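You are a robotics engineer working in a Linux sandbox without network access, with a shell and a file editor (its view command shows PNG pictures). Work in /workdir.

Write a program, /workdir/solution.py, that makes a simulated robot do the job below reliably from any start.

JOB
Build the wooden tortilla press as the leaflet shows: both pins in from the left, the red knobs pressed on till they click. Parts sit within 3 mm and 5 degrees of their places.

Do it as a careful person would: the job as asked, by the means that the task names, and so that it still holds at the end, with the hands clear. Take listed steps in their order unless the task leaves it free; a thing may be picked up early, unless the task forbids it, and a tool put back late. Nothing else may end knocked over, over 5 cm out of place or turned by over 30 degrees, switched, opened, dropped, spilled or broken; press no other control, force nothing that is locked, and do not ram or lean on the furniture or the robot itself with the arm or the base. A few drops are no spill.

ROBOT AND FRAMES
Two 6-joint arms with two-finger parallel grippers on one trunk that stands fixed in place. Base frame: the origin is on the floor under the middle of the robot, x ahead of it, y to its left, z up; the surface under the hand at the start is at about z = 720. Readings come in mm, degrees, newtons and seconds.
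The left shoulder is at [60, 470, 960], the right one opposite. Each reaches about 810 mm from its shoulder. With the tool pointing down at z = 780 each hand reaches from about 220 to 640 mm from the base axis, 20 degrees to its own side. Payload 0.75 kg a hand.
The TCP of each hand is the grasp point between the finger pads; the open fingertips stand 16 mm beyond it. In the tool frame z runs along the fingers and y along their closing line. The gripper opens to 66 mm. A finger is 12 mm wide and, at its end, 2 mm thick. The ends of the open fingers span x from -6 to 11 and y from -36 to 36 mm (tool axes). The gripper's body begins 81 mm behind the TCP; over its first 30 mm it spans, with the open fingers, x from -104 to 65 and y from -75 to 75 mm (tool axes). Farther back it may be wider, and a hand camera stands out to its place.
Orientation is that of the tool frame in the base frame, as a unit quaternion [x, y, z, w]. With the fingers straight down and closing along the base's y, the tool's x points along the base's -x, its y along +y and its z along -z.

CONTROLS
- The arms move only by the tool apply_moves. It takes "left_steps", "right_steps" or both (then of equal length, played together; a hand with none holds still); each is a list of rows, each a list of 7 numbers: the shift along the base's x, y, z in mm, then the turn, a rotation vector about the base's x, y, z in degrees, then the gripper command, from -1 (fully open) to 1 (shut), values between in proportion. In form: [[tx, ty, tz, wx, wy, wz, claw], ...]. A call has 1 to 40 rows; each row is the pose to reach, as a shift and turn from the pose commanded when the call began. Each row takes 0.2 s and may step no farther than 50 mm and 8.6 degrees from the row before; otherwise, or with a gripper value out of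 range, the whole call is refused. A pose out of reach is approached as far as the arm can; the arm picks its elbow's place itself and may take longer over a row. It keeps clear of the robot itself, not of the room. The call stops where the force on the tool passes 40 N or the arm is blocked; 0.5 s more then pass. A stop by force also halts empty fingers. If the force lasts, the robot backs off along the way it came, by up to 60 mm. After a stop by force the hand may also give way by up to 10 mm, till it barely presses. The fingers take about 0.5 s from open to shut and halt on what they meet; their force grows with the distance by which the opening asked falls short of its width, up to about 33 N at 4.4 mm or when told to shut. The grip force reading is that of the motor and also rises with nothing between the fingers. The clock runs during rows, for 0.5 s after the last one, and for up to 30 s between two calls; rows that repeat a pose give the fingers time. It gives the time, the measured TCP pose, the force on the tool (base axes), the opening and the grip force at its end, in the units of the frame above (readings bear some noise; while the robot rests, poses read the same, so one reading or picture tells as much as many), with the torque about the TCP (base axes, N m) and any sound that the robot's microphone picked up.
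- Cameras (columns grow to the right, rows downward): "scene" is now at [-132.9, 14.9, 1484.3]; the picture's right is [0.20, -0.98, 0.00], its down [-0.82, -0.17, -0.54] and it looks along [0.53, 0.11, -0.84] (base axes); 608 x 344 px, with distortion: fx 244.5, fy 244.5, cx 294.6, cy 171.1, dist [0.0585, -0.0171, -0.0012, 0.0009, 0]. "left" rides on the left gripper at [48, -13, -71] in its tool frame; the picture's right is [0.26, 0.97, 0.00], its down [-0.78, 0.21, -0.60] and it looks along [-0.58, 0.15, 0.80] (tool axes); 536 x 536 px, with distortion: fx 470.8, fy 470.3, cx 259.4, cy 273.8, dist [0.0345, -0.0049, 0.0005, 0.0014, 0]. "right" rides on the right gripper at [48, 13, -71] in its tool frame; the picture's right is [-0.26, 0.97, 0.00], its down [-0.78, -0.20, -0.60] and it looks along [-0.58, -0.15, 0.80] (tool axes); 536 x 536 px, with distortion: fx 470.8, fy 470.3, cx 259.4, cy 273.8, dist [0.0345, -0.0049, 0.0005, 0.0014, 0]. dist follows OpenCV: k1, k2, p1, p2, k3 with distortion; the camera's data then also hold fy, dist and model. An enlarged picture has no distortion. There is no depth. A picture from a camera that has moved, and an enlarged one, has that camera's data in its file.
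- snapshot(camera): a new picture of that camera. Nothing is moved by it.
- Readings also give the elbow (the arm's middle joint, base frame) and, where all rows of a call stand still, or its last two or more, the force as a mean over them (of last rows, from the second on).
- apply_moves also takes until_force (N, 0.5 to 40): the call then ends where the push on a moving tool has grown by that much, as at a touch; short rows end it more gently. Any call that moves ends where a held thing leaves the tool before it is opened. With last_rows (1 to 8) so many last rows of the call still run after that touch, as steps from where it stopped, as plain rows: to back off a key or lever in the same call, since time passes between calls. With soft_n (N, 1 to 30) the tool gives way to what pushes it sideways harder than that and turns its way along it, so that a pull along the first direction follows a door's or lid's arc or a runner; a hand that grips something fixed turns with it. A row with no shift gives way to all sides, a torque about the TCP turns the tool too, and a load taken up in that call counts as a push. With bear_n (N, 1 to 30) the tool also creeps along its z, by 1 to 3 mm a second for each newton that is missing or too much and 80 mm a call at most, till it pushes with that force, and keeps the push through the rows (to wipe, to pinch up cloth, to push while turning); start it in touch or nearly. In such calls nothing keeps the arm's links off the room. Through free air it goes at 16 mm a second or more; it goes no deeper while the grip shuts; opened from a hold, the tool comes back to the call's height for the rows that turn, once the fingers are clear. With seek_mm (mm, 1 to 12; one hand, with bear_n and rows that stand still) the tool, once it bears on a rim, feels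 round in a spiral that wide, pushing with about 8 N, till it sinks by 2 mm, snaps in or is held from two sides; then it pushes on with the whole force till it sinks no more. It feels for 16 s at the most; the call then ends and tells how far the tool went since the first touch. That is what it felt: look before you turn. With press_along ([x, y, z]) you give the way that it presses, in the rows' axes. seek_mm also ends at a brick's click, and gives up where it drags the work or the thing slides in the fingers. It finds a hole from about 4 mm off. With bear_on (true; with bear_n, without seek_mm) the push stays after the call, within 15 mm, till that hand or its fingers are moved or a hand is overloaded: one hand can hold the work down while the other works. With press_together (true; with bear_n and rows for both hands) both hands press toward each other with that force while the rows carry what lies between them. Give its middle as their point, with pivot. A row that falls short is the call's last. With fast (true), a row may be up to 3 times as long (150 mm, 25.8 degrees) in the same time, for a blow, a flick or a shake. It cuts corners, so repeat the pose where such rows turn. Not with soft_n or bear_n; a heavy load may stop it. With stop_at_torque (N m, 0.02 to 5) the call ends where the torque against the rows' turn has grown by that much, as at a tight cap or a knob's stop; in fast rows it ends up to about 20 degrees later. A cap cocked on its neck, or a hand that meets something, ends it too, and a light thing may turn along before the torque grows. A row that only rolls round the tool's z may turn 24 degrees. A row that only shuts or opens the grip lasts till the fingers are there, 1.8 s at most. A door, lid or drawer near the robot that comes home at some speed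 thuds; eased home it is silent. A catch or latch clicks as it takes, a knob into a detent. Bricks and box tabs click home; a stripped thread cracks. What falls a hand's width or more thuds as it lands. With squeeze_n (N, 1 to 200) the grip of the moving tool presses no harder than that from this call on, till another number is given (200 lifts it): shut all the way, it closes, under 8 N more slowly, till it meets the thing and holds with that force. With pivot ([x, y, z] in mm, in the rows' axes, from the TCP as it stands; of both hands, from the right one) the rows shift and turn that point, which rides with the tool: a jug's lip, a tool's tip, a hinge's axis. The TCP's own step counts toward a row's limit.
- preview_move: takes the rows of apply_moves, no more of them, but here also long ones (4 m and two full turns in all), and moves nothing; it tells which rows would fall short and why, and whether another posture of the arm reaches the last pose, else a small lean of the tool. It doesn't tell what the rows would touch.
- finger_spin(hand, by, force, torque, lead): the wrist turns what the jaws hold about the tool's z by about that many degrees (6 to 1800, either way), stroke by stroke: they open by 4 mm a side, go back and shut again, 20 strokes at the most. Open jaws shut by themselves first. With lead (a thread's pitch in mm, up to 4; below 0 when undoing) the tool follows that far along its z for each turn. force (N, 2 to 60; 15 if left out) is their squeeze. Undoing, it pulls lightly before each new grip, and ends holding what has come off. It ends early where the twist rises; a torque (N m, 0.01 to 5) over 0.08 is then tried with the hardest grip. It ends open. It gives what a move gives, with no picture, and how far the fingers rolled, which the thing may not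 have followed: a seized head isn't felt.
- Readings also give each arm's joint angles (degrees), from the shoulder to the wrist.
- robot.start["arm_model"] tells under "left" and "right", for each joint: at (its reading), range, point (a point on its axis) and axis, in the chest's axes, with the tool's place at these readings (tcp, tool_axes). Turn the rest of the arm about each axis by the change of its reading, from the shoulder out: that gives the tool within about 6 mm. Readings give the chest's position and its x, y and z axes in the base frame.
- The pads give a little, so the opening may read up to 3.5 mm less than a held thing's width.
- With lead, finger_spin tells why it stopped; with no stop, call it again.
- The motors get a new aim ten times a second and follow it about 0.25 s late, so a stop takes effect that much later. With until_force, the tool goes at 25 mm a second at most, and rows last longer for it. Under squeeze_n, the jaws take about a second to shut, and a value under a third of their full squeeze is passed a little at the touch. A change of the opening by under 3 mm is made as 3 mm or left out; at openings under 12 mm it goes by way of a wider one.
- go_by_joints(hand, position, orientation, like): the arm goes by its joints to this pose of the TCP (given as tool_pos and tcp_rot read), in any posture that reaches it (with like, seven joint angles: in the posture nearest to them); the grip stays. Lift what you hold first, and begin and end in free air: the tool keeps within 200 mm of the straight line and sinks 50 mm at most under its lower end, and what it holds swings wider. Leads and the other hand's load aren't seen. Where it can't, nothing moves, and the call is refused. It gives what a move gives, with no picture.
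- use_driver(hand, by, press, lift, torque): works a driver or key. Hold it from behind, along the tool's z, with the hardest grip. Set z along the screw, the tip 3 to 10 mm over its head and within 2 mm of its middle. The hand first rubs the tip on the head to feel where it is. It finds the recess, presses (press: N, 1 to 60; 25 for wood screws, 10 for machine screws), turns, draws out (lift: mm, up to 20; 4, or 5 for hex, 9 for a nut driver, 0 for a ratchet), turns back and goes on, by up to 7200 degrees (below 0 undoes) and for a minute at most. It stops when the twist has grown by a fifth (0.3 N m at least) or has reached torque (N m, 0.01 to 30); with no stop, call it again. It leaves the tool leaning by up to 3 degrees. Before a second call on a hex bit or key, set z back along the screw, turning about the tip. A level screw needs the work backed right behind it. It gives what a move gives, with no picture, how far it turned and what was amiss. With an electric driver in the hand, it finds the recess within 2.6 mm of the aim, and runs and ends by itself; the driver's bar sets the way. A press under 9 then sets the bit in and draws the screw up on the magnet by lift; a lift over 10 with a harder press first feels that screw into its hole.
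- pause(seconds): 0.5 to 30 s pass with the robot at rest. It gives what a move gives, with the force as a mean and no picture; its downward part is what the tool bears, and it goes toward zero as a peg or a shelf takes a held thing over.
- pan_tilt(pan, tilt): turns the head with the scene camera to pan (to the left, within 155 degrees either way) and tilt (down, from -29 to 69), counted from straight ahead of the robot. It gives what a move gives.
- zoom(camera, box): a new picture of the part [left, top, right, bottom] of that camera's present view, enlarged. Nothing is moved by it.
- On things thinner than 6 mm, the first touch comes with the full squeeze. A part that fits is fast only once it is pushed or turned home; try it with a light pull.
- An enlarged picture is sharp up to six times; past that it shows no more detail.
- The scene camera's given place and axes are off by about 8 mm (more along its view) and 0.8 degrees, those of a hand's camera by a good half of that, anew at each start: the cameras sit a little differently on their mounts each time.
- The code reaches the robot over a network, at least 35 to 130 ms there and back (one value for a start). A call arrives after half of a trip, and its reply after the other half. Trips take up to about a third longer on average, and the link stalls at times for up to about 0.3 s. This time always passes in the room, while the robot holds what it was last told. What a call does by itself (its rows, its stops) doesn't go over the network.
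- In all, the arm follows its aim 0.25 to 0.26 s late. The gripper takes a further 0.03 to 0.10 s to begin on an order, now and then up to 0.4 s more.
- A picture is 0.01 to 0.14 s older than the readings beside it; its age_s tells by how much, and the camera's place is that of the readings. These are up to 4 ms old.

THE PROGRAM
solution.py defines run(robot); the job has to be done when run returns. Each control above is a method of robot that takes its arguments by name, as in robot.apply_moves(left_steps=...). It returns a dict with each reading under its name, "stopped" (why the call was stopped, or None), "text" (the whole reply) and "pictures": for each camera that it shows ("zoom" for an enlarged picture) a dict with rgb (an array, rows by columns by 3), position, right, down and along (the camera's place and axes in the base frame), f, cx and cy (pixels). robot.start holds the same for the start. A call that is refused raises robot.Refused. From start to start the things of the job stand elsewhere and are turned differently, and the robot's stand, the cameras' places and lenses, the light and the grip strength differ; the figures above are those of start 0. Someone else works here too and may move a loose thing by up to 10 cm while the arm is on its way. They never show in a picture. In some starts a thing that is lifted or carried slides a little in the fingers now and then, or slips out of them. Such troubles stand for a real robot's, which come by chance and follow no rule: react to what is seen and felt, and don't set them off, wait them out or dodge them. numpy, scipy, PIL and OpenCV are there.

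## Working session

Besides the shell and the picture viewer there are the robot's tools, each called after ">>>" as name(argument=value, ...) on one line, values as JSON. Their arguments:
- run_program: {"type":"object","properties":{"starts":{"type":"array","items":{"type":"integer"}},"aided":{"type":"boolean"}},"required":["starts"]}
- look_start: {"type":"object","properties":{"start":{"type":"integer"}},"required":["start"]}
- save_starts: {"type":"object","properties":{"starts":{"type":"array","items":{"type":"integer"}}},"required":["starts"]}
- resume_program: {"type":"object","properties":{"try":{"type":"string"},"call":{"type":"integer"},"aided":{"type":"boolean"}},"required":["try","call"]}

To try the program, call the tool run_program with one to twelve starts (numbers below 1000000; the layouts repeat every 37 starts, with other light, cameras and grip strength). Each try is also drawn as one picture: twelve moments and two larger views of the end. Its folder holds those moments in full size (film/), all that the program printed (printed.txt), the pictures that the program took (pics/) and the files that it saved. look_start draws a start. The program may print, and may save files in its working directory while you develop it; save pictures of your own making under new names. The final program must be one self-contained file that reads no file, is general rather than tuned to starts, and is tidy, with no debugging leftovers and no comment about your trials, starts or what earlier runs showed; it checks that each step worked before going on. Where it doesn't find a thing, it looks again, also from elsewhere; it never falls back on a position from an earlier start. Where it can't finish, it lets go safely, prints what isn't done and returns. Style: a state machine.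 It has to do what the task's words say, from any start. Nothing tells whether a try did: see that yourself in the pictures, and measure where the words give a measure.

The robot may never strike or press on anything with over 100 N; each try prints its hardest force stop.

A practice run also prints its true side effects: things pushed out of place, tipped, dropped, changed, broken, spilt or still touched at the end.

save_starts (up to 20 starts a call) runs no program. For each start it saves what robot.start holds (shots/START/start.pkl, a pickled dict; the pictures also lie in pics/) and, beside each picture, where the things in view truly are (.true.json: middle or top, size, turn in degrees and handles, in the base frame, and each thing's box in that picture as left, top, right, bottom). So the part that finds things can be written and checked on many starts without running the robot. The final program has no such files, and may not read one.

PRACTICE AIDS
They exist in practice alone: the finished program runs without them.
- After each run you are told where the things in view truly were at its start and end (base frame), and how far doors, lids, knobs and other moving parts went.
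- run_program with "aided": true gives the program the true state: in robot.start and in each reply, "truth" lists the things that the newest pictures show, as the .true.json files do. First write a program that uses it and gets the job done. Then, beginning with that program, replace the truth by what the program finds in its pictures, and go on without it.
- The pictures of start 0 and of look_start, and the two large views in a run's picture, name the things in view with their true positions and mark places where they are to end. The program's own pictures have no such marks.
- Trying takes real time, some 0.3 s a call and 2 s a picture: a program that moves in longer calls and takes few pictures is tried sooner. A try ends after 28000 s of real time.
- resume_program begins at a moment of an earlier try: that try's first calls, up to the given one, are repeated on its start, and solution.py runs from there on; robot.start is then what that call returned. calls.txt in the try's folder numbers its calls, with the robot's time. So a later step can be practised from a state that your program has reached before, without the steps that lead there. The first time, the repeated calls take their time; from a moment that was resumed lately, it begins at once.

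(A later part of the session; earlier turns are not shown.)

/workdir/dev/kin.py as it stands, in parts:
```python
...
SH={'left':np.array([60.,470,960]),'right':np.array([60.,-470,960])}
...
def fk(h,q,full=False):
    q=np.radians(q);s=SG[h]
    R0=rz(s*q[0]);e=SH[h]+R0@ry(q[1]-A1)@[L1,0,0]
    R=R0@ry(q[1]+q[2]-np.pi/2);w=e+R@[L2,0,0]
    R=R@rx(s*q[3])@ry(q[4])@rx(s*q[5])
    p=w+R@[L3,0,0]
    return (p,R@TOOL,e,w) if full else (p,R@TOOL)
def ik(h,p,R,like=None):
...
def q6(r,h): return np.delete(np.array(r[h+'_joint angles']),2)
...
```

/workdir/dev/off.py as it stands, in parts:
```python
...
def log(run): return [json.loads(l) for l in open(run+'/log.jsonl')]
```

View /workdir/m.png

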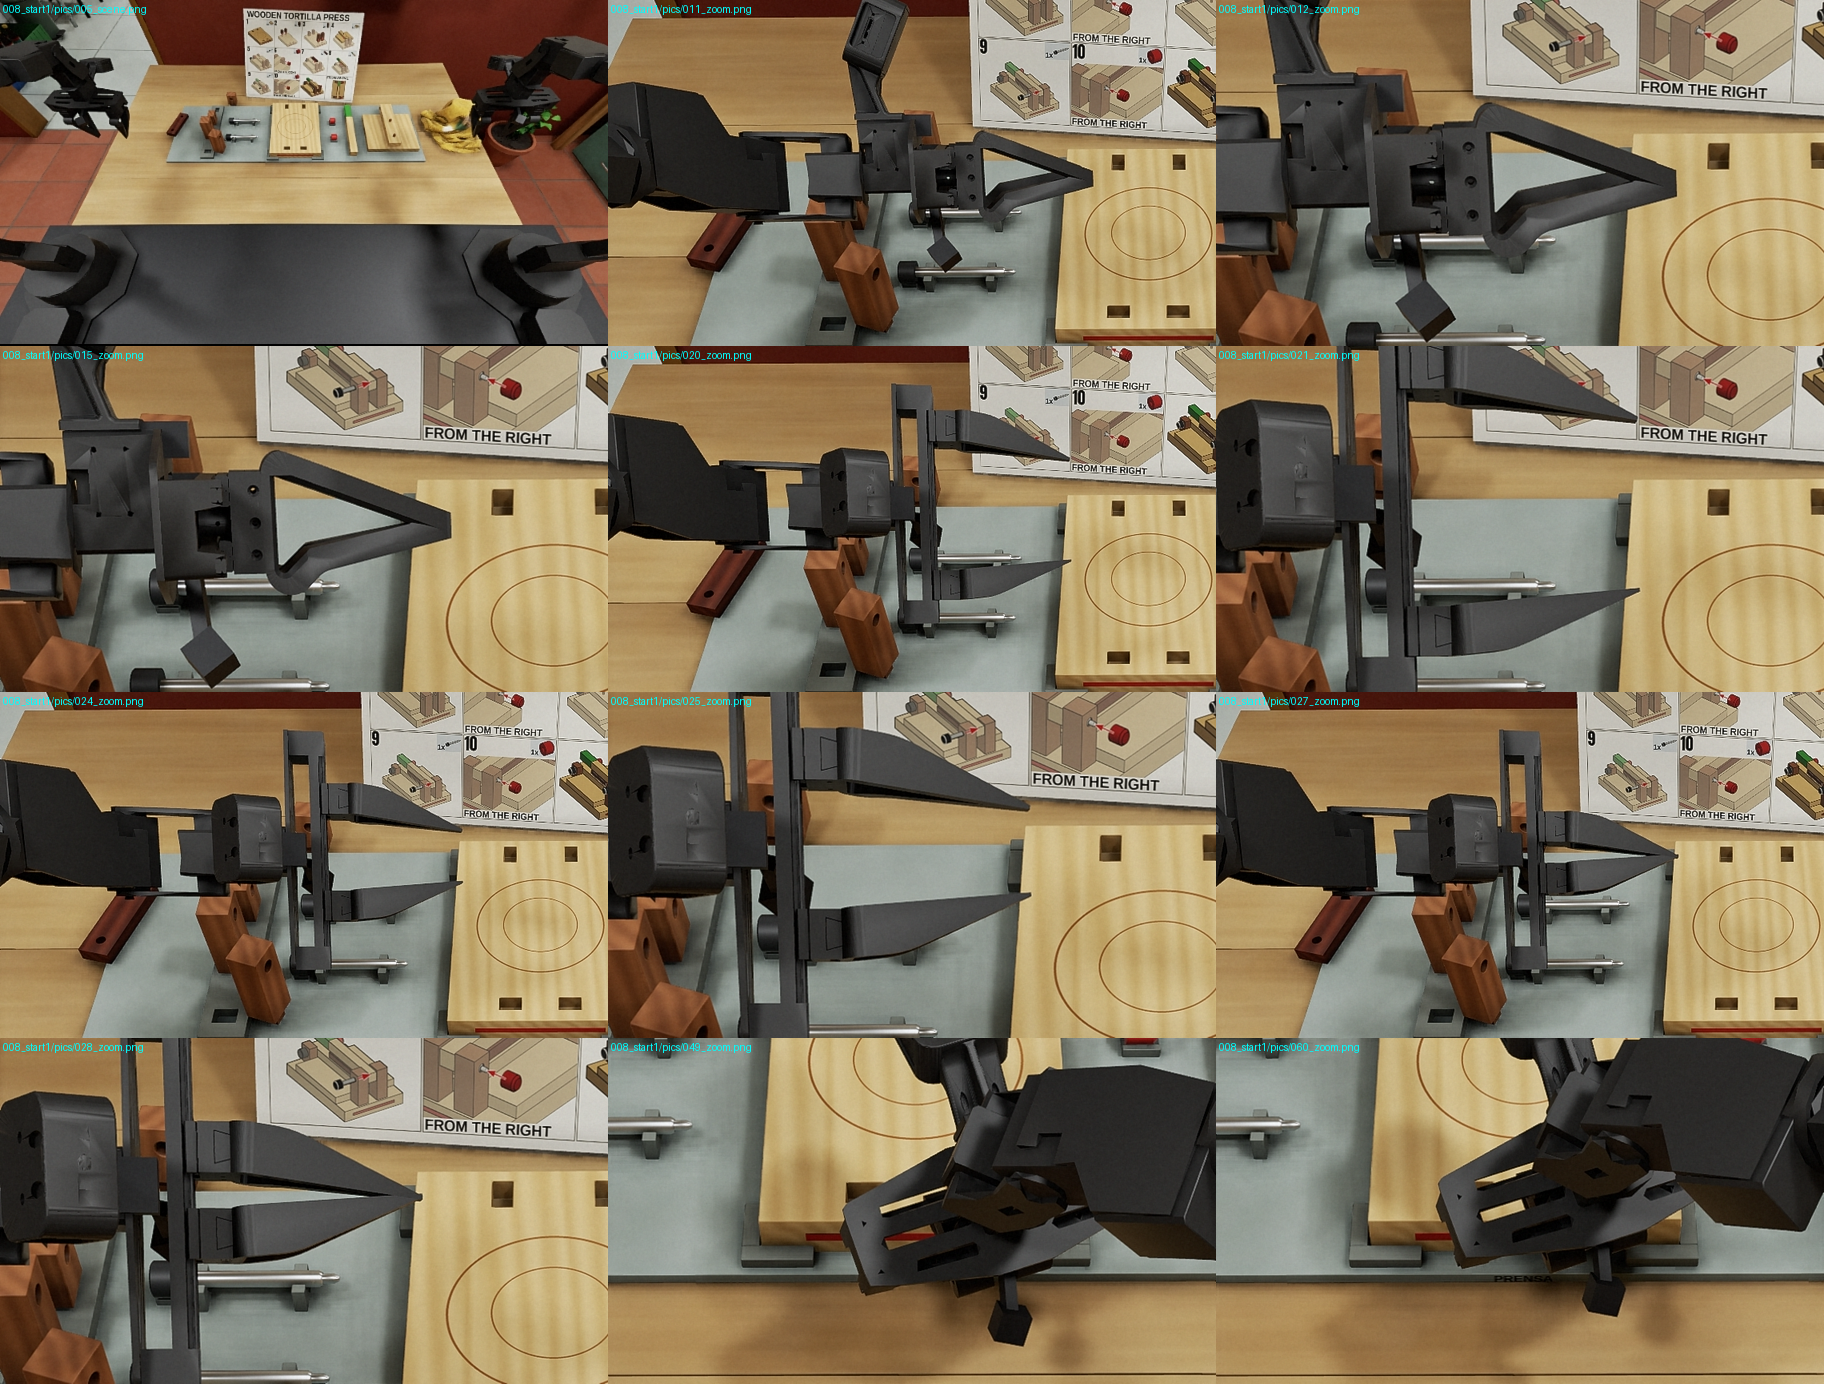

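```bash
cd /workdir; ls; ls dev runs; wc -l dev/*.py; cat dev/kin.py; cat dev/mv.py
```

```text
R.pkl
R2.pkl
R3.pkl
dev
m.png
m0.png
m1.png
m2.png
m3.png
mont.py
pics
runs
shots
solution.py
start0
t1.py
t2.py
t3.py
tab.py
dev:
ba.py
e1.py
e2.py
e3.py
e4.py
kin.py
meas.py
mv.py
off.py
s12.py
shape.py

runs:
002_start1
003_start1
004_start1
005_start1
006_start12
007_start2
008_start1
   93 dev/ba.py
   12 dev/e1.py
   24 dev/e2.py
   20 dev/e3.py
   28 dev/e4.py
   34 dev/kin.py
   54 dev/meas.py
   49 dev/mv.py
   55 dev/off.py
   12 dev/s12.py
   76 dev/shape.py
  457 total
import numpy as np
from scipy.spatial.transform import Rotation as Rot
SH={'left':np.array([60.,470,960]),'right':np.array([60.,-470,960])}
SG={'left':-1,'right':1}
L1=np.hypot(300,59.55);A1=np.arctan2(300,59.55);L2=300.;L3=199.7
def rx(a):c,s=np.cos(a),np.sin(a);return np.array([[1,0,0],[0,c,-s],[0,s,c]])
def ry(a):c,s=np.cos(a),np.sin(a);return np.array([[c,0,s],[0,1,0],[-s,0,c]])
def rz(a):c,s=np.cos(a),np.sin(a);return np.array([[c,-s,0],[s,c,0],[0,0,1]])
TOOL=np.array([[0,0,1.],[0,1,0],[-1,0,0]])  # link frame (x along) -> tool axes
def fk(h,q,full=False):
    q=np.radians(q);s=SG[h]
    R0=rz(s*q[0]);e=SH[h]+R0@ry(q[1]-A1)@[L1,0,0]
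    R=R0@ry(q[1]+q[2]-np.pi/2);w=e+R@[L2,0,0]
    R=R@rx(s*q[3])@ry(q[4])@rx(s*q[5])
    p=w+R@[L3,0,0]
    return (p,R@TOOL,e,w) if full else (p,R@TOOL)
def ik(h,p,R,like=None):
    s=SG[h];w=p-L3*R[:,2]-SH[h]
    az=np.arctan2(w[1],w[0]);r=np.hypot(w[0],w[1]);d=np.linalg.norm(w)
    if d>L1+L2-0.01: return None
    el=np.arctan2(w[2],r)+np.arccos((L1*L1+d*d-L2*L2)/(2*L1*d))
    bend=np.pi-np.arccos((L1*L1+L2*L2-d*d)/(2*L1*L2))
    q1=A1-el;q2=np.pi/2-q1-(el-bend)
    M=(rz(az)@ry(q1+q2-np.pi/2)).T@R@TOOL.T
    b=np.arccos(np.clip(M[0,0],-1,1));a=np.arctan2(M[1,0],-M[2,0]);c=np.arctan2(M[0,1],M[0,2])
    wrap=lambda x:(x+180)%360-180
    sols=[wrap(np.degrees([s*az,q1,q2,s*a,b,s*c])),wrap(np.degrees([s*az,q1,q2,s*(a+np.pi),-b,s*(c+np.pi)]))]
    if like is None: like=np.array([0,0,0,0,45,sols[0][5]])
    return min(sols,key=lambda q:np.abs(q-like)[3:5].sum())
def q6(r,h): return np.delete(np.array(r[h+'_joint angles']),2)
def pose(r,h): return np.array(r[h+'_tool_pos']),Rot.from_quat(r[h+'_tcp_rot']).as_matrix()
def toolR(az,tilt,roll=0):
    "fingers lean by tilt from straight down toward azimuth az; roll about the tool's z"
    return rz(np.radians(az))@ry(-np.radians(tilt))@np.diag([-1.,1,-1])@rz(np.radians(roll))
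import json,time
class Bot:
    def __init__(s,robot):
        s.robot=robot;s.r=robot.start;s.n=0
        s.cmd={h:list(pose(s.r,h)) for h in SH};s.g={h:-1 for h in SH}
        s.f=open('log.jsonl','w')
    def call(s,name,**k):
        r=getattr(s.robot,name)(**k);s.n+=1
        if 'left_tool_pos' in r: s.r=r
        d={a:b for a,b in s.r.items() if a not in('pictures','text','arm_model','truth')}
        d.update(n=s.n,name=name,args=k,text=r['text'] if r['stopped'] else '',truth=r.get('truth'),cmd={h:[s.cmd[h][0].tolist(),s.cmd[h][1].tolist()] for h in SH})
        s.f.write(json.dumps(d,default=lambda x:x.tolist())+'\n');s.f.flush()
        return r
    def path(s,h,poses,g=None,**k):
        p0,R0=s.cmd[h]
        if g is not None:s.g[h]=g
        rows=[[*(p-p0),*np.degrees(Rot.from_matrix(R@R0.T).as_rotvec()),s.g[h]] for p,R in poses]
        s.cmd[h]=list(poses[-1])
        return s.call('apply_moves',**{h+'_steps':[[float(x) for x in r] for r in rows]},**k)
    def go(s,h,p,R,g=None,v=35,hold=1,**k):
        p0,R0=s.cmd[h];p=np.array(p,float);rv=Rot.from_matrix(R@R0.T).as_rotvec()
        n=int(max(1,np.ceil(np.linalg.norm(p-p0)/v),np.ceil(np.degrees(np.linalg.norm(rv))/7)))
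        P=[(p0+(p-p0)*t,Rot.from_rotvec(rv*t).as_matrix()@R0) for t in np.arange(1,n+1)/n]
        P=P+[P[-1]]*hold
        for i in range(0,len(P),40): r=s.path(h,P[i:i+40],g,**k)
        if r['stopped']: print('stopped',r['stopped'])
        return r
    def snap(s,c): return s.call('snapshot',camera=c)
    def zoom(s,c,b): return s.call('zoom',camera=c,box=b)
    def at(s,c,X,w):
        "zoom of width w px round world point X"
        if c=='scene': P=s.sc
        else:
            P=dict(s.robot.start['pictures'][c]);p0,R0=pose(s.robot.start,c);p,R=pose(s.r,c);M=R@R0.T
            P['position']=p+M@(P['position']-p0)
            for k in('right','down','along'):P[k]=M@P[k]
        d=np.array(X)-P['position'];z=d@P['along'];x,y=d@P['right']/z,d@P['down']/z;k=1+P['dist'][0]*(x*x+y*y)
        u,v=x*k*P['f']+P['cx'],y*k*P['f']+P['cy'];H,W=P['rgb'].shape[:2];h=w*H/W
        u=np.clip(u,w/2,W-w/2);v=np.clip(v,h/2,H-h/2)
        return s.zoom(c,[float(u-w/2),float(v-h/2),float(u+w/2),float(v+h/2)])
    def head(s,pan,tilt):
        s.call('pan_tilt',pan=pan,tilt=tilt);s.sc=s.snap('scene')['pictures']['scene']
    def view(s,h,X,dist,az,tilt,roll=0,w=536):
        R=toolR(az,tilt,roll);cp=np.array([48,13*SG[h],-71.]);al=np.array([-.577,-.153*SG[h],.802])
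        p=np.array(X)-R@(cp+al*dist)
        if ik(h,p,R) is None: print('no',h,X,p);return
        print(h,p.round())
        s.go(h,p,R,hold=3);s.at(h,X,536)
        if w<536:s.at(h,X,w)
```

```bash
cd /workdir; cat dev/off.py; cat dev/meas.py; cat dev/shape.py; cat dev/ba.py
```

```text
"offline helpers"
import json,cv2,numpy as np,glob,os
from scipy.spatial.transform import Rotation as Rot
from scipy.ndimage import map_coordinates
from scipy.optimize import least_squares
from kin import *
np.set_printoptions(precision=2,suppress=True,linewidth=170)
class View:
    def __init__(s,f):
        j=json.load(open(f[:-4]+'.json'));s.name=f
        im=cv2.imread(f)[:,:,::-1].copy()
        s.K=np.array([[j['f'],0,j['cx']],[0,j.get('fy',j['f']),j['cy']],[0,0,1]])
        if 'dist' in j: im=cv2.undistort(im,s.K,np.array(j['dist'],float))
        s.im=im;s.p=np.array(j['position']);U,_,V=np.linalg.svd(np.array([j['right'],j['down'],j['along']]).T);s.R=U@V
        s.p0=s.p.copy();s.R0=s.R.copy()
        s.L=cv2.GaussianBlur(np.sqrt(im.astype(np.float32)/255+.02),(0,0),.7)
    def proj(s,X,d=None):
        R,p=s.R,s.p
        if d is not None: R=Rot.from_rotvec(d[3:6]/200).as_matrix()@R;p=p+d[:3]
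        c=(X-p)@R;z=np.maximum(c[...,2:],1e-3)
        return c[...,:2]/z*[s.K[0,0],s.K[1,1]]+s.K[:2,2]
    def move(s,d): s.R=Rot.from_rotvec(d[3:6]/200).as_matrix()@s.R;s.p=s.p+d[:3]
    def ray(s,uv):
        d=s.R@np.linalg.solve(s.K,[uv[0],uv[1],1]);return d/np.linalg.norm(d)
    def hit(s,uv,ax,val):
        d=s.ray(uv);return s.p+d*(val-s.p[ax])/d[ax]
def box_edges(lo,hi):
    E=[]
    for a in range(3):
        b,c=(a+1)%3,(a+2)%3
        for u in(lo[b],hi[b]):
            for v in(lo[c],hi[c]):
                p=np.zeros((2,3));p[:,b]=u;p[:,c]=v;p[:,a]=lo[a],hi[a];E.append(p)
    return E
def rect(x0,x1,y0,y1,z):
    P=np.array([[x0,y0,z],[x1,y0,z],[x1,y1,z],[x0,y1,z]],float);return [P[[i,(i+1)%4]] for i in range(4)]
def rectify(v,ax,val,r0,r1,sc,step=10):
    "ax=2: rows -x, cols -y"
    a,b=[(2,1),(2,0),(0,1)][ax]
    A=np.arange(r0[1],r0[0],-1/sc);B=np.arange(r1[1],r1[0],-1/sc)
    X=np.zeros((len(A),len(B),3));X[...,ax]=val;X[...,a]=A[:,None];X[...,b]=B[None]
    uv=v.proj(X).astype(np.float32);im=cv2.remap(v.im,uv[...,0],uv[...,1],cv2.INTER_CUBIC)
    ov=im.copy()
    for t in np.arange(np.ceil(r0[0]/step)*step,r0[1]+.1,step):
        k=int(round((r0[1]-t)*sc));cv2.line(ov,(0,k),(len(B),k),(0,255,255),1);cv2.putText(im,'%g'%t,(0,k-2),0,.35,(0,0,255))
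    for t in np.arange(np.ceil(r1[0]/step)*step,r1[1]+.1,step):
        k=int(round((r1[1]-t)*sc));cv2.line(ov,(k,0),(k,len(A)),(0,255,255),1);cv2.putText(im,'%g'%t,(k+2,10),0,.35,(0,0,255))
    return cv2.addWeighted(im,.7,ov,.3,0)
def save(f,ims,cols=None):
    if not isinstance(ims,list): ims=[ims]
    cols=cols or len(ims);h=max(i.shape[0] for i in ims);w=max(i.shape[1] for i in ims)
    M=np.zeros((h*((len(ims)+cols-1)//cols),w*cols,3),np.uint8)
    for k,i in enumerate(ims): M[k//cols*h:k//cols*h+i.shape[0],k%cols*w:k%cols*w+i.shape[1]]=i
    cv2.imwrite(f,M[:,:,::-1])
def log(run): return [json.loads(l) for l in open(run+'/log.jsonl')]
from off import *
def sample(E,step=3):
    P=[];T=[]
    for e in E:
        L=np.linalg.norm(e[1]-e[0]);n=max(1,int(L/step));t=(np.arange(n)+.5)/n
        P.append(e[0]+t[:,None]*(e[1]-e[0]));T.append(np.tile((e[1]-e[0])/L,(n,1)))
    return np.vstack(P),np.vstack(T)
def hidden(p,P,boxes):
    out=np.zeros(len(P),bool);d=p-P
    for lo,hi in boxes:
        with np.errstate(all='ignore'):
            a=(np.array(lo)+.15-P)/d;b=(np.array(hi)-.15-P)/d
        out|=np.minimum(np.maximum(a,b).min(1),1)>np.maximum(np.minimum(a,b).max(1),0)
    return out
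def setup(v,P,T,boxes):
    uv=v.proj(P);t=v.proj(P+T*.1)-uv;n=np.c_[-t[:,1],t[:,0]];n/=np.linalg.norm(n,axis=1)[:,None]+1e-9
    H,W=v.im.shape[:2];ok=(uv[:,0]>4)&(uv[:,0]<W-4)&(uv[:,1]>4)&(uv[:,1]<H-4)&((P-v.p)@v.R[:,2]>20)&~hidden(v.p,P,boxes)
    return uv,n,ok
def search(v,uv,n,rng):
    s=np.arange(-rng-1,rng+1.01,.5);t=np.c_[n[:,1],-n[:,0]];pr=0
    for k in(-1.5,0,1.5):
        X=(uv[:,None]+s[None,:,None]*n[:,None]+k*t[:,None]).astype(np.float32)
        pr=pr+cv2.remap(v.L,X[...,0],X[...,1],cv2.INTER_LINEAR,borderMode=cv2.BORDER_REPLICATE)/3
    g=np.linalg.norm(pr[:,2:]-pr[:,:-2],axis=2);s=s[1:-1]
    k=np.argmax((g*np.exp(-.5*(s/rng)**2))[:,1:-1],1)+1;i=np.arange(len(k));a,b,c=g[i,k-1],g[i,k],g[i,k+1]
    ok=(b>=a)&(b>=c)&(b>.012)
    return s[k]+.25*(a-c)/np.minimum(a-2*b+c,-1e-9),ok,b
def fitcam(V,P,T,boxes,rngs=(12,8,5,3,2,2),prior=(6,8)):
    for rng in rngs:
        M=[]
        for v in V:
            uv,n,ok=setup(v,P,T,boxes);i=np.where(ok)[0]
            if not len(i):continue
            d,g,w=search(v,uv[i],n[i],rng);i=i[g];M.append((v,P[i],uv[i]+d[g,None]*n[i],n[i]))
        def f(x): return np.concatenate([((v.proj(p,x)-m)*n).sum(1) for v,p,m,n in M]+[(V[0].p+x[:3]-V[0].p0)/prior[0]*.3,x[3:]/prior[1]*.03])
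        r=least_squares(f,np.zeros(6),loss='cauchy',f_scale=rng/4)
        for v in V:v.move(r.x)
    return (abs(r.fun)<1).sum(),len(r.fun),np.median(abs(r.fun))
def coarse(v,P,T,boxes,lim=7):
    uv,n,ok=setup(v,P,T,boxes);P=P[ok][::2];n=n[ok][::2]
    sc=v.K[0,0]/470;L=cv2.GaussianBlur(v.L,(0,0),1.5*sc);gx=cv2.Sobel(L,-1,1,0)/8*sc;gy=cv2.Sobel(L,-1,0,1)/8*sc
    xx,xy,yy=(gx*gx).sum(2),(gx*gy).sum(2),(gy*gy).sum(2);H,W=xx.shape;best=[]
    G=np.radians(np.arange(-lim,lim+.01,.4));a,b=[x.ravel() for x in np.meshgrid(G,G)];c=(P-v.p)@v.R
    for r in np.radians(np.arange(-lim,lim+.01,1)):
        rv=np.c_[a,b,a*0+r];C=np.einsum('pi,hij->hpj',c,Rot.from_rotvec(rv).as_matrix())
        u=np.rint(C[...,0]/C[...,2]*v.K[0,0]+v.K[0,2]).astype(int);w=np.rint(C[...,1]/C[...,2]*v.K[1,1]+v.K[1,2]).astype(int)
        ins=(u>=0)&(u<W)&(w>=0)&(w<H);u=u.clip(0,W-1);w=w.clip(0,H-1)
        e=xx[w,u]*n[:,0]**2+2*xy[w,u]*n[:,0]*n[:,1]+yy[w,u]*n[:,1]**2
        s=(ins*(e/(xx[w,u]+yy[w,u]+1e-4))**3).sum(1);k=s.argmax();best.append((s[k],rv[k]))
    s,rv=max(best,key=lambda x:x[0]);v.R=v.R@Rot.from_rotvec(rv).as_matrix()
def draw(v,P,T,boxes):
    im=v.im.copy();uv,n,ok=setup(v,P,T,boxes)
    for u in uv[ok]: cv2.circle(im,(int(round(u[0]*16)),int(round(u[1]*16))),12,(0,0,255),-1,cv2.LINE_AA,4)
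    return im
import numpy as np
EYE=np.eye(3)
class Shape:
    "edge samples (axis point, tangent, two face normals, rounding radius) and convex solids"
    def __init__(s): s.rows=[];s.solids=[];s.step=2.5
    def line(s,a,b,n1=(0,0,0),n2=(0,0,0),r=0.,n=None):
        a,b=np.array(a,float),np.array(b,float);L=np.linalg.norm(b-a)
        n=n or max(2,int(round(L/max(s.step,L/40)*1.0123)))
        for t in (np.arange(n)+.5)/n: s.rows.append([*(a+t*(b-a)),*((b-a)/L),*n1,*n2,r])
    def box(s,lo,hi,r=0.,solid=True,skip=()):
        lo,hi=np.array(lo,float),np.array(hi,float)
        for a in range(3):
            b,c=(a+1)%3,(a+2)%3
            for u in(-1,1):
                for v in(-1,1):
                    if (b,u) in skip or (c,v) in skip: continue
                    p=np.zeros((2,3));p[:,b]=hi[b]-r if u>0 else lo[b]+r;p[:,c]=hi[c]-r if v>0 else lo[c]+r;p[:,a]=lo[a]+1,hi[a]-1
                    s.line(*p,EYE[b]*u,EYE[c]*v,r)
        if solid:s.solids.append((np.vstack([EYE,-EYE]),np.r_[hi,-lo]-.1-.45*r))
    def rect(s,ax,lo,hi,at,sign=1):
        b,c=(ax+1)%3,(ax+2)%3;P=np.zeros((4,3));P[:,ax]=at;P[:,b]=lo[0],hi[0],hi[0],lo[0];P[:,c]=lo[1],lo[1],hi[1],hi[1]
        for i in range(4): s.line(P[i],P[(i+1)%4],EYE[ax]*sign,EYE[ax]*sign)
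    def ring(s,ax,c,r,sign=1,n=20,rim=False):
        b,d=EYE[(ax+1)%3],EYE[(ax+2)%3]
        for t in (np.arange(n)+.5)*2*np.pi/n:
            o=b*np.cos(t)+d*np.sin(t);s.rows.append([*(np.array(c)+r*o),*np.cross(EYE[ax],o),*(EYE[ax]*sign),*(o if rim else EYE[ax]*sign),0])
    def cyl(s,ax,c,r,a,b,rims=(1,1)):
        c=np.array(c,float);p,q=c+EYE[ax]*a,c+EYE[ax]*b
        s.line(p,q,r=r);s.line(q,p,r=r)
        if rims[0]:s.ring(ax,p,r,-1,rim=True)
        if rims[1]:s.ring(ax,q,r,1,rim=True)
        t=np.arange(12)*np.pi/6;N=np.vstack([np.outer(np.cos(t),EYE[(ax+1)%3])+np.outer(np.sin(t),EYE[(ax+2)%3]),EYE[ax],-EYE[ax]])
        s.solids.append((N,N@c+np.r_[np.full(12,.95*r),b-.1,-a-.1]))
    def done(s):
        A=np.array(s.rows);s.P,s.T,s.N1,s.N2,s.r=A[:,:3],A[:,3:6],A[:,6:9],A[:,9:12],A[:,12];return s
    def contour(s,eye):
        d=eye-s.P;d/=np.linalg.norm(d,axis=1)[:,None];f1,f2=(d*s.N1).sum(1),(d*s.N2).sum(1)
        m=np.cross(s.T,d);m/=np.linalg.norm(m,axis=1)[:,None]+1e-9;out=s.N1+s.N2;rnd=~out.any(1)
        m*=np.where((m*out).sum(1)<0,-1,1)[:,None]
        inner=(f1>0)&(f2>0);m[inner]=out[inner]*.707
        return s.P+m*s.r[:,None],rnd|(np.maximum(f1,f2)>.08)
def blocked(eye,P,solids):
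    out=np.zeros(len(P),bool)
    for N,b in solids:
        num=b-P@N.T;den=(eye-P)@N.T;den[np.abs(den)<1e-9]=1e-9;t=num/den
        out|=np.where(den>0,t,1).min(1).clip(max=1)>np.where(den<0,t,0).max(1).clip(min=0)
    return out
D=dict(rb=1.,bh=44,bhz=27,bhr=5.5,tl=14,tx=11,ty=6,ph=80,phz=64,phr=5.5,ptx=7,pty=10,
  lx0=-97.5,lx1=67.5,lz=16,rx0=-87.5,rx1=97.5,rz=38,rw=20,lhx=86,lhz=27,lhr=6,pg0=-56,pg1=16,pgr=4,pgz=48,rl=1,
  vx=50,vhx=-100,vhr=6,gw=12,gr=4,rv=1,bx=36,bhr2=5,rr=1,hr=11,hl=14,sr=5,sl=86,tr=3,tpl=93,kr=11,kl=16,kc=19,kcr=8.5,khr=3.5,
  c1=62,c2=36,cz=757.3,st=60,sz0=742,sz1=749,bz=741,bx0=120.5,bx1=128,by0=85.5,by1=93,bxl=90,byl=55,rkz=741,rkx=125,rky=22)
def models(D):
    globals().update(D);M={}
    s=M['board']=Shape();s.box((-135,-430,720),(135,430,729),skip=[(2,-1)])
    s.box((-rkx,295-rky,729),(rkx,295+rky,rkz),skip=[(2,-1)])
    for a in(1,-1):
        for b in(1,-1):
            for X,Y in(((bx0,bx1),(byl,by1)),((bxl,bx1),(by0,by1))):
                X=sorted(a*np.array(X));Y=sorted(b*np.array(Y));s.box((X[0],Y[0],729),(X[1],Y[1],bz),skip=[(2,-1)])
    s=M['base']=Shape();s.box((-120,-85,729),(120,85,757),skip=[(2,-1)])
    for k in(1,-1): s.rect(2,(88.5,31.5*k-6.5),(111.5,31.5*k+6.5),757);s.rect(2,(-107.5,27.5*k-10.5),(-92.5,27.5*k+10.5),757)
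    s.rect(0,(-st,sz0),(st,sz1),-120.2,-1)
    for n,w,h,hz,hr_,a,b in(('block',11,bh,bhz,bhr,tx,ty),('post',15,ph,phz,phr,ptx,pty)):
        s=M[n]=Shape();s.box((-16,-w,0),(16,w,h),rb);s.box((-a,-b,-tl+1.5),(a,b,0),skip=[(2,1),(2,-1)]);s.rect(2,(1.5-a,1.5-b),(a-1.5,b-1.5),-tl,-1)
        for k in(1,-1):s.ring(1,(0,k*w,hz),hr_,k)
    s=M['lid']=Shape();s.box((lx0,-85,0),(lx1,85,lz),rl);s.box((rx0,-rw,lz),(rx1,rw,rz),rl)
    for k in(1,-1):s.ring(1,(lhx,k*rw,lhz),lhr,k)
    for x in(pg0,pg1):s.cyl(2,(x,0,0),pgr,rz,pgz-1,(1,0))
    s=M['lever']=Shape();s.box((-115,-12,-12),(vx,12,12),rv);s.box((vx,-gw,-gw),(115,gw,gw),gr,skip=[(0,-1)])
    for k in(1,-1):s.ring(1,(vhx,k*12,0),vhr,k)
    s=M['bar']=Shape();s.box((-52,-16,-7),(52,16,7),rr)
    for k in(1,-1):
        for x in(-bx,bx):s.ring(2,(x,0,7*k),bhr2,k)
    s=M['pin']=Shape();s.cyl(1,(0,0,0),hr,0,hl);s.cyl(1,(0,0,0),sr,-sl,0,(0,0));s.cyl(1,(0,0,0),tr,-tpl,-sl,(0,0))
    s=M['knob']=Shape();s.cyl(1,(0,0,0),kr,-kl,0,(0,1));s.ring(1,(0,-kc,0),kcr,-1);s.ring(1,(0,0,0),khr,1)
    return {k:s.done() for k,s in M.items()}
from meas import *
import shape as S
def mat(p,rv=(0,0,0)): return (np.array(p,float),Rot.from_rotvec(np.radians(rv)).as_matrix())
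def fingers(v):
    im=cv2.GaussianBlur(v.im,(0,0),1.5).max(2)<62
    im=cv2.morphologyEx(im.astype(np.uint8),cv2.MORPH_OPEN,np.ones((13,13),np.uint8));n,l,st,_=cv2.connectedComponentsWithStats(im);m=np.zeros_like(im)
    for i in range(1,n):
        if (st[i,0]==0 or st[i,0]+st[i,2]==im.shape[1]) and st[i,4]>1500: cv2.fillConvexPoly(m,cv2.convexHull(cv2.findNonZero((l==i).astype(np.uint8))),1)
    return cv2.dilate(m,np.ones((15,15),np.uint8))>0
def points(v,M,objs,only=None):
    out=[]
    for k,(m,(p,R)) in objs.items():
        if only and k not in only: continue
        X,ok=M[m].contour(R.T@(v.p-p));X=X@R.T+p;T=M[m].T@R.T
        uv,n,o=setup(v,X,T,[]);ok&=o
        if hasattr(v,'mask'): i=np.where(ok)[0];ok[i]=~v.mask[uv[i,1].astype(int),uv[i,0].astype(int)]
        for m2,(p2,R2) in objs.values():
            i=np.where(ok)[0];ok[i]=~S.blocked(R2.T@(v.p-p2),(X[i]-p2)@R2,M[m2].solids)
        i=np.where(ok)[0]
        if len(i):out.append((k,i,X[i],T[i],uv[i],n[i]))
    return out
def allpts(v,M,objs,only=None):
    o=points(v,M,objs,only)
    if not o: return np.zeros((0,3)),np.zeros((0,3))
    return np.vstack([x[2] for x in o]),np.vstack([x[3] for x in o])
def overlay(v,M,objs): return draw(v,*allpts(v,M,objs),[])
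def layout(extra):
    o={'board':('board',mat([0,0,0])),'base':('base',mat([0,0,0])),'lid':('lid',mat([0.5,-330,729])),'lever':('lever',mat([1,-195,741])),
       'pin0':('pin',mat([40,226,745])),'pin1':('pin',mat([-40,226,745])),'knob0':('knob',mat([40,-126,743])),'knob1':('knob',mat([-40,-126,743]))}
    o.update(extra);return o
def load(run,O):
    L={d['n']:d for d in log(run)};G={};out=[]
    mv=0;k=0
    files=sorted(glob.glob(run+'/pics/*.png'))[3:];calls=[d for d in L.values() if d['name'] in('snapshot','zoom')]
    assert len(files)==len(calls)
    for f,d in zip(files,calls):
        v=View(f);v.key=(d['args']['camera'],tuple(v.p.round(0)));v.p=v.p-O;v.p0=v.p.copy();v.cam=d['args']['camera'];v.d=d
        if v.cam!='scene':v.mask=fingers(v)
        if out and out[-1][0].cam==v.cam and np.linalg.norm(out[-1][0].p-v.p)<.6: out[-1].append(v)
        else: out.append([v])
    return out
def locate(g,M,objs,lim=7):
    v=g[0] if g[0].cam!='scene' else min([x for x in g if 'zoom' in x.name],key=lambda x:x.K[0,0])
    P,T=allpts(v,M,objs)
    if len(P)<30: return None
    coarse(v,P,T,[],lim if v.cam!='scene' else 2)
    for r in(14,10,7,5,3,2,2): res=fitcam([v],*allpts(v,M,objs),[],(r,))
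    for x in g:x.p=v.p.copy();x.R=v.R.copy()
    return res
import scipy.sparse as sp
def jac(v,X,n):
    c=(X-v.p)@v.R;f=v.K[0,0];g=np.c_[n*f/c[:,2:],-f*(n*c[:,:2]).sum(1)/c[:,2]**2]
    return g@v.R.T
def bundle(R,D,free,rngs,fixed=('board',)):
    for rng in rngs:
        M=S.models(D);Md={}
        for k in free:
            D2=dict(D);D2[k]+=1e-3;Md[k]=S.models(D2)
        idx={};N=len(free)
        for r,(run,O,objs,G) in enumerate(R):
            for k in objs:
                if k not in fixed: idx[r,k]=N;N+=6
            for j,g in enumerate(G): idx[r,j]=N;N+=6
        H=np.zeros((N,N));b=np.zeros(N);tot=[]
        for r,(run,O,objs,G) in enumerate(R):
            for j,g in enumerate(G):
              e_=[]
              for v in g:
                if v.cam=='scene' and v.K[0,0]<900: continue
                for k,i,X,T,uv,n in points(v,M,objs):
                    d,ok,w=search(v,uv,n,rng);m,(p,Ro)=objs[k];i,X,n,d=i[ok],X[ok],n[ok],d[ok]
                    g3=jac(v,X,n);cols=list(range(idx[r,j],idx[r,j]+6));J=[-g3,-np.cross(X-v.p,g3)/200]
                    if k not in fixed: cols+=list(range(idx[r,k],idx[r,k]+6));J+=[g3,np.cross(X-p,g3)/50]
                    eye=Ro.T@(v.p-p);X0=M[m].contour(eye)[0][i]
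                    for c,kk in enumerate(free):
                        dd=Md[kk][m]
                        if dd.P.shape==M[m].P.shape and abs(dd.P-M[m].P).max()+abs(dd.r-M[m].r).max()>0:
                            cols.append(c);J.append((((dd.contour(eye)[0][i]-X0)@Ro.T)*g3).sum(1)[:,None]*1e3)
                    J=np.hstack(J);W=1/(1+(d/(rng/4))**2)**1.5;H[np.ix_(cols,cols)]+=J.T@(J*W[:,None]);b[cols]+=J.T@(W*d);tot.append(d);e_.append(d)
              if e_:g[0].e=np.median(abs(np.concatenate(e_)))
        H+=np.eye(N)*.3
        for (r,k),a in idx.items():
            if isinstance(k,str):
                for t in(3,4): H[a+t,a+t]+=300
                H[a+2,a+2]+=1e4 if R[r][2][k][0] not in('pin','knob') else 0
        x=np.linalg.solve(H,b);sd=np.sqrt(np.diag(np.linalg.inv(H)))*.5
        for c,k in enumerate(free):D[k]+=x[c]
        for (r,k),a in idx.items():
            if isinstance(k,str): m,(p,Ro)=R[r][2][k];R[r][2][k]=(m,(p+x[a:a+3],Rot.from_rotvec(x[a+3:a+6]/50).as_matrix()@Ro))
            else:
                for v in R[r][3][k]:v.move(x[a:a+6])
        print(rng,np.median(abs(np.concatenate(tot))),end='; ')
    print();print(' '.join('%s=%.2f(%.2f)'%(k,D[k],sd[c]) for c,k in enumerate(free)))
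```

View /workdir/start0/pics/000_scene.png

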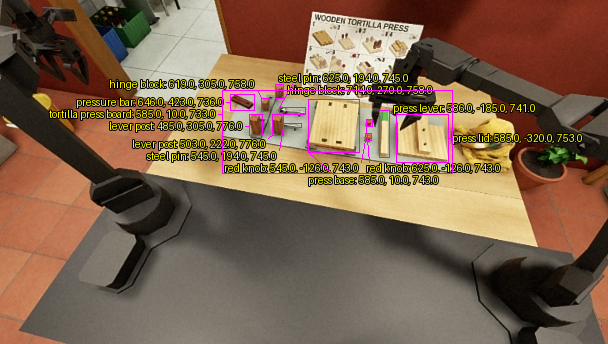

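```bash
cd /workdir/dev; cat > s13.py <<'E'
from off import *
def jacq(h,q):
    p,R=fk(h,q);J=np.zeros((6,6))
    for i in range(6):
        d=np.zeros(6);d[i]=1e-4;p2,R2=fk(h,q+d);J[:3,i]=(p2-p)/1000/np.radians(1e-4);J[3:,i]=Rot.from_matrix(R2@R.T).as_rotvec()/np.radians(1e-4)
    return J
for run in ['003_start1','004_start1','005_start1','006_start12','007_start2','008_start1']:
  try:L=log('../runs/'+run)
  except Exception as e: continue
  for h in SH:
    E=[];T=[]
    for d in L:
        if d.get('name')!='apply_moves' or 'cmd' not in d:continue
        if d['stopped']:break
        q=q6(d,h);qc=ik(h,np.array(d['cmd'][h][0]),np.array(d['cmd'][h][1]),q)
        if qc is None: continue
        T.append(jacq(h,q).T@np.r_[d[h+'_contact_force'],d[h+'_moment']]);E.append((q-qc+180)%360-180)
    E=np.array(E);T=np.array(T)
    if len(E)<8:continue
    print(run,h,len(E))
    for i in range(6):
        A=np.c_[np.radians(E[:,i]),np.ones(len(E))];x=np.linalg.lstsq(A,T[:,i],rcond=None)[0]
        print('  j',i,'k %.1f off %.2f res %.2f  range e %.2f %.2f  tau %.2f %.2f'%(*x,np.std(T[:,i]-A@x),E[:,i].min(),E[:,i].max(),T[:,i].min(),T[:,i].max()))
E
python3 s13.py; ls ../runs/008_start1/pics | grep png | tr '\n' ' '
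```

```text
005_start1 left 22
  j 0 k 62.7 off 0.25 res 0.38  range e -0.51 0.04  tau -1.20 1.06
  j 1 k 13.4 off 0.53 res 1.13  range e -1.00 2.02  tau -3.75 2.47
  j 2 k 263.7 off -1.49 res 1.48  range e -0.53 1.51  tau -5.19 5.50
  j 3 k -1.0 off 0.02 res 0.16  range e 0.46 4.21  tau -0.22 0.31
  j 4 k -201.2 off -0.33 res 1.66  range e -0.78 1.07  tau -3.36 3.23
  j 5 k 1.6 off 0.04 res 0.04  range e -4.48 -0.40  tau -0.11 0.08
005_start1 right 22
  j 0 k -110.5 off -0.31 res 0.83  range e -0.38 0.48  tau -3.13 1.81
  j 1 k 51.0 off 0.43 res 1.41  range e -1.60 2.27  tau -2.68 4.83
  j 2 k 117.7 off -0.36 res 1.89  range e -0.34 3.35  tau -4.58 6.81
  j 3 k -2.5 off 0.08 res 0.20  range e -0.77 2.03  tau -0.49 0.52
  j 4 k -67.6 off 0.47 res 1.71  range e -1.56 1.49  tau -3.39 5.79
  j 5 k -1.4 off 0.01 res 0.03  range e -2.30 0.68  tau -0.04 0.10
006_start12 left 21
  j 0 k 75.9 off 0.51 res 0.60  range e -0.78 0.22  tau -0.79 2.12
  j 1 k 7.8 off 0.39 res 1.29  range e -1.29 1.73  tau -2.55 3.24
  j 2 k 208.1 off -0.34 res 1.53  range e -0.89 2.40  tau -4.26 6.59
  j 3 k 10.9 off -0.09 res 0.21  range e -0.89 1.40  tau -0.69 0.37
  j 4 k -126.0 off 0.62 res 2.22  range e -1.12 1.79  tau -3.43 5.41
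  j 5 k 2.9 off 0.02 res 0.03  range e -1.55 1.08  tau -0.15 0.06
006_start12 right 21
  j 0 k 54.5 off 0.09 res 0.67  range e -0.80 -0.00  tau -1.74 1.47
  j 1 k 25.5 off 0.48 res 0.66  range e -0.72 1.75  tau -0.43 1.83
  j 2 k 196.7 off 1.16 res 2.17  range e -1.09 1.19  tau -4.55 5.75
  j 3 k -10.6 off 0.22 res 0.27  range e -0.90 2.10  tau -0.53 1.05
  j 4 k -61.3 off 0.61 res 1.75  range e -0.24 2.55  tau -2.96 3.86
  j 5 k 0.7 off 0.01 res 0.04  range e -2.19 1.09  tau -0.11 0.08
007_start2 left 50
  j 0 k 64.1 off 0.22 res 0.35  range e -0.42 0.18  tau -0.74 0.67
  j 1 k 163.7 off -0.81 res 1.18  range e -0.80 2.10  tau -3.74 5.57
  j 2 k 391.0 off -1.30 res 1.49  range e -0.43 0.87  tau -4.36 5.61
  j 3 k 12.7 off -0.13 res 0.10  range e -0.02 1.08  tau -0.29 0.21
  j 4 k 190.8 off -2.22 res 1.10  range e 0.16 1.26  tau -2.47 2.87
  j 5 k 5.5 off 0.05 res 0.06  range e -1.25 -0.10  tau -0.14 0.11
007_start2 right 50
  j 0 k 71.8 off -0.14 res 0.23  range e 0.06 0.16  tau -0.43 0.45
  j 1 k -194.9 off 0.30 res 0.23  range e -0.01 0.09  tau -0.45 0.87
  j 2 k 488.5 off 1.69 res 0.23  range e -0.17 -0.07  tau -0.12 1.54
  j 3 k 3.6 off 0.04 res 0.11  range e -0.08 0.02  tau -0.16 0.27
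  j 4 k -128.0 off 0.46 res 0.15  range e 0.05 0.15  tau -0.06 0.65
  j 5 k 0.0 off -0.03 res 0.02  range e -0.04 -0.04  tau -0.07 0.02
008_start1 left 28
  j 0 k 13.7 off 0.80 res 0.50  range e -2.85 0.15  tau -0.26 1.95
  j 1 k 12.5 off 0.19 res 1.25  range e -2.03 1.84  tau -2.64 3.93
  j 2 k 110.5 off 0.76 res 1.41  range e -2.09 1.65  tau -4.78 5.97
  j 3 k 4.3 off -0.10 res 0.46  range e -5.51 1.77  tau -1.44 0.49
  j 4 k -105.3 off 2.04 res 1.40  range e -0.03 2.29  tau -3.15 3.83
  j 5 k 0.2 off -0.01 res 0.05  range e -0.05 11.27  tau -0.14 0.10
008_start1 right 28
  j 0 k 84.6 off 0.10 res 0.58  range e -0.25 1.16  tau -1.60 2.96
  j 1 k -27.0 off 0.51 res 0.80  range e -0.93 0.91  tau -3.01 2.01
  j 2 k 198.0 off 0.52 res 1.00  range e -0.89 2.13  tau -4.76 7.77
  j 3 k 53.3 off -0.30 res 0.22  range e 0.00 0.95  tau -0.27 1.09
  j 4 k -192.6 off 2.94 res 0.57  range e -0.26 1.39  tau -2.54 4.55
  j 5 k -0.2 off -0.00 res 0.04  range e -0.89 -0.08  tau -0.11 0.05
000_left.png 000_right.png 000_scene.png 005_scene.png 006_zoom.png 011_zoom.png 012_zoom.png 014_zoom.png 015_zoom.png 020_zoom.png 021_zoom.png 024_zoom.png 025_zoom.png 027_zoom.png 028_zoom.png 032_zoom.png 034_zoom.png 037_zoom.png 039_zoom.png 041_zoom.png 044_zoom.png 049_zoom.png 059_zoom.png 060_zoom.png 
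```

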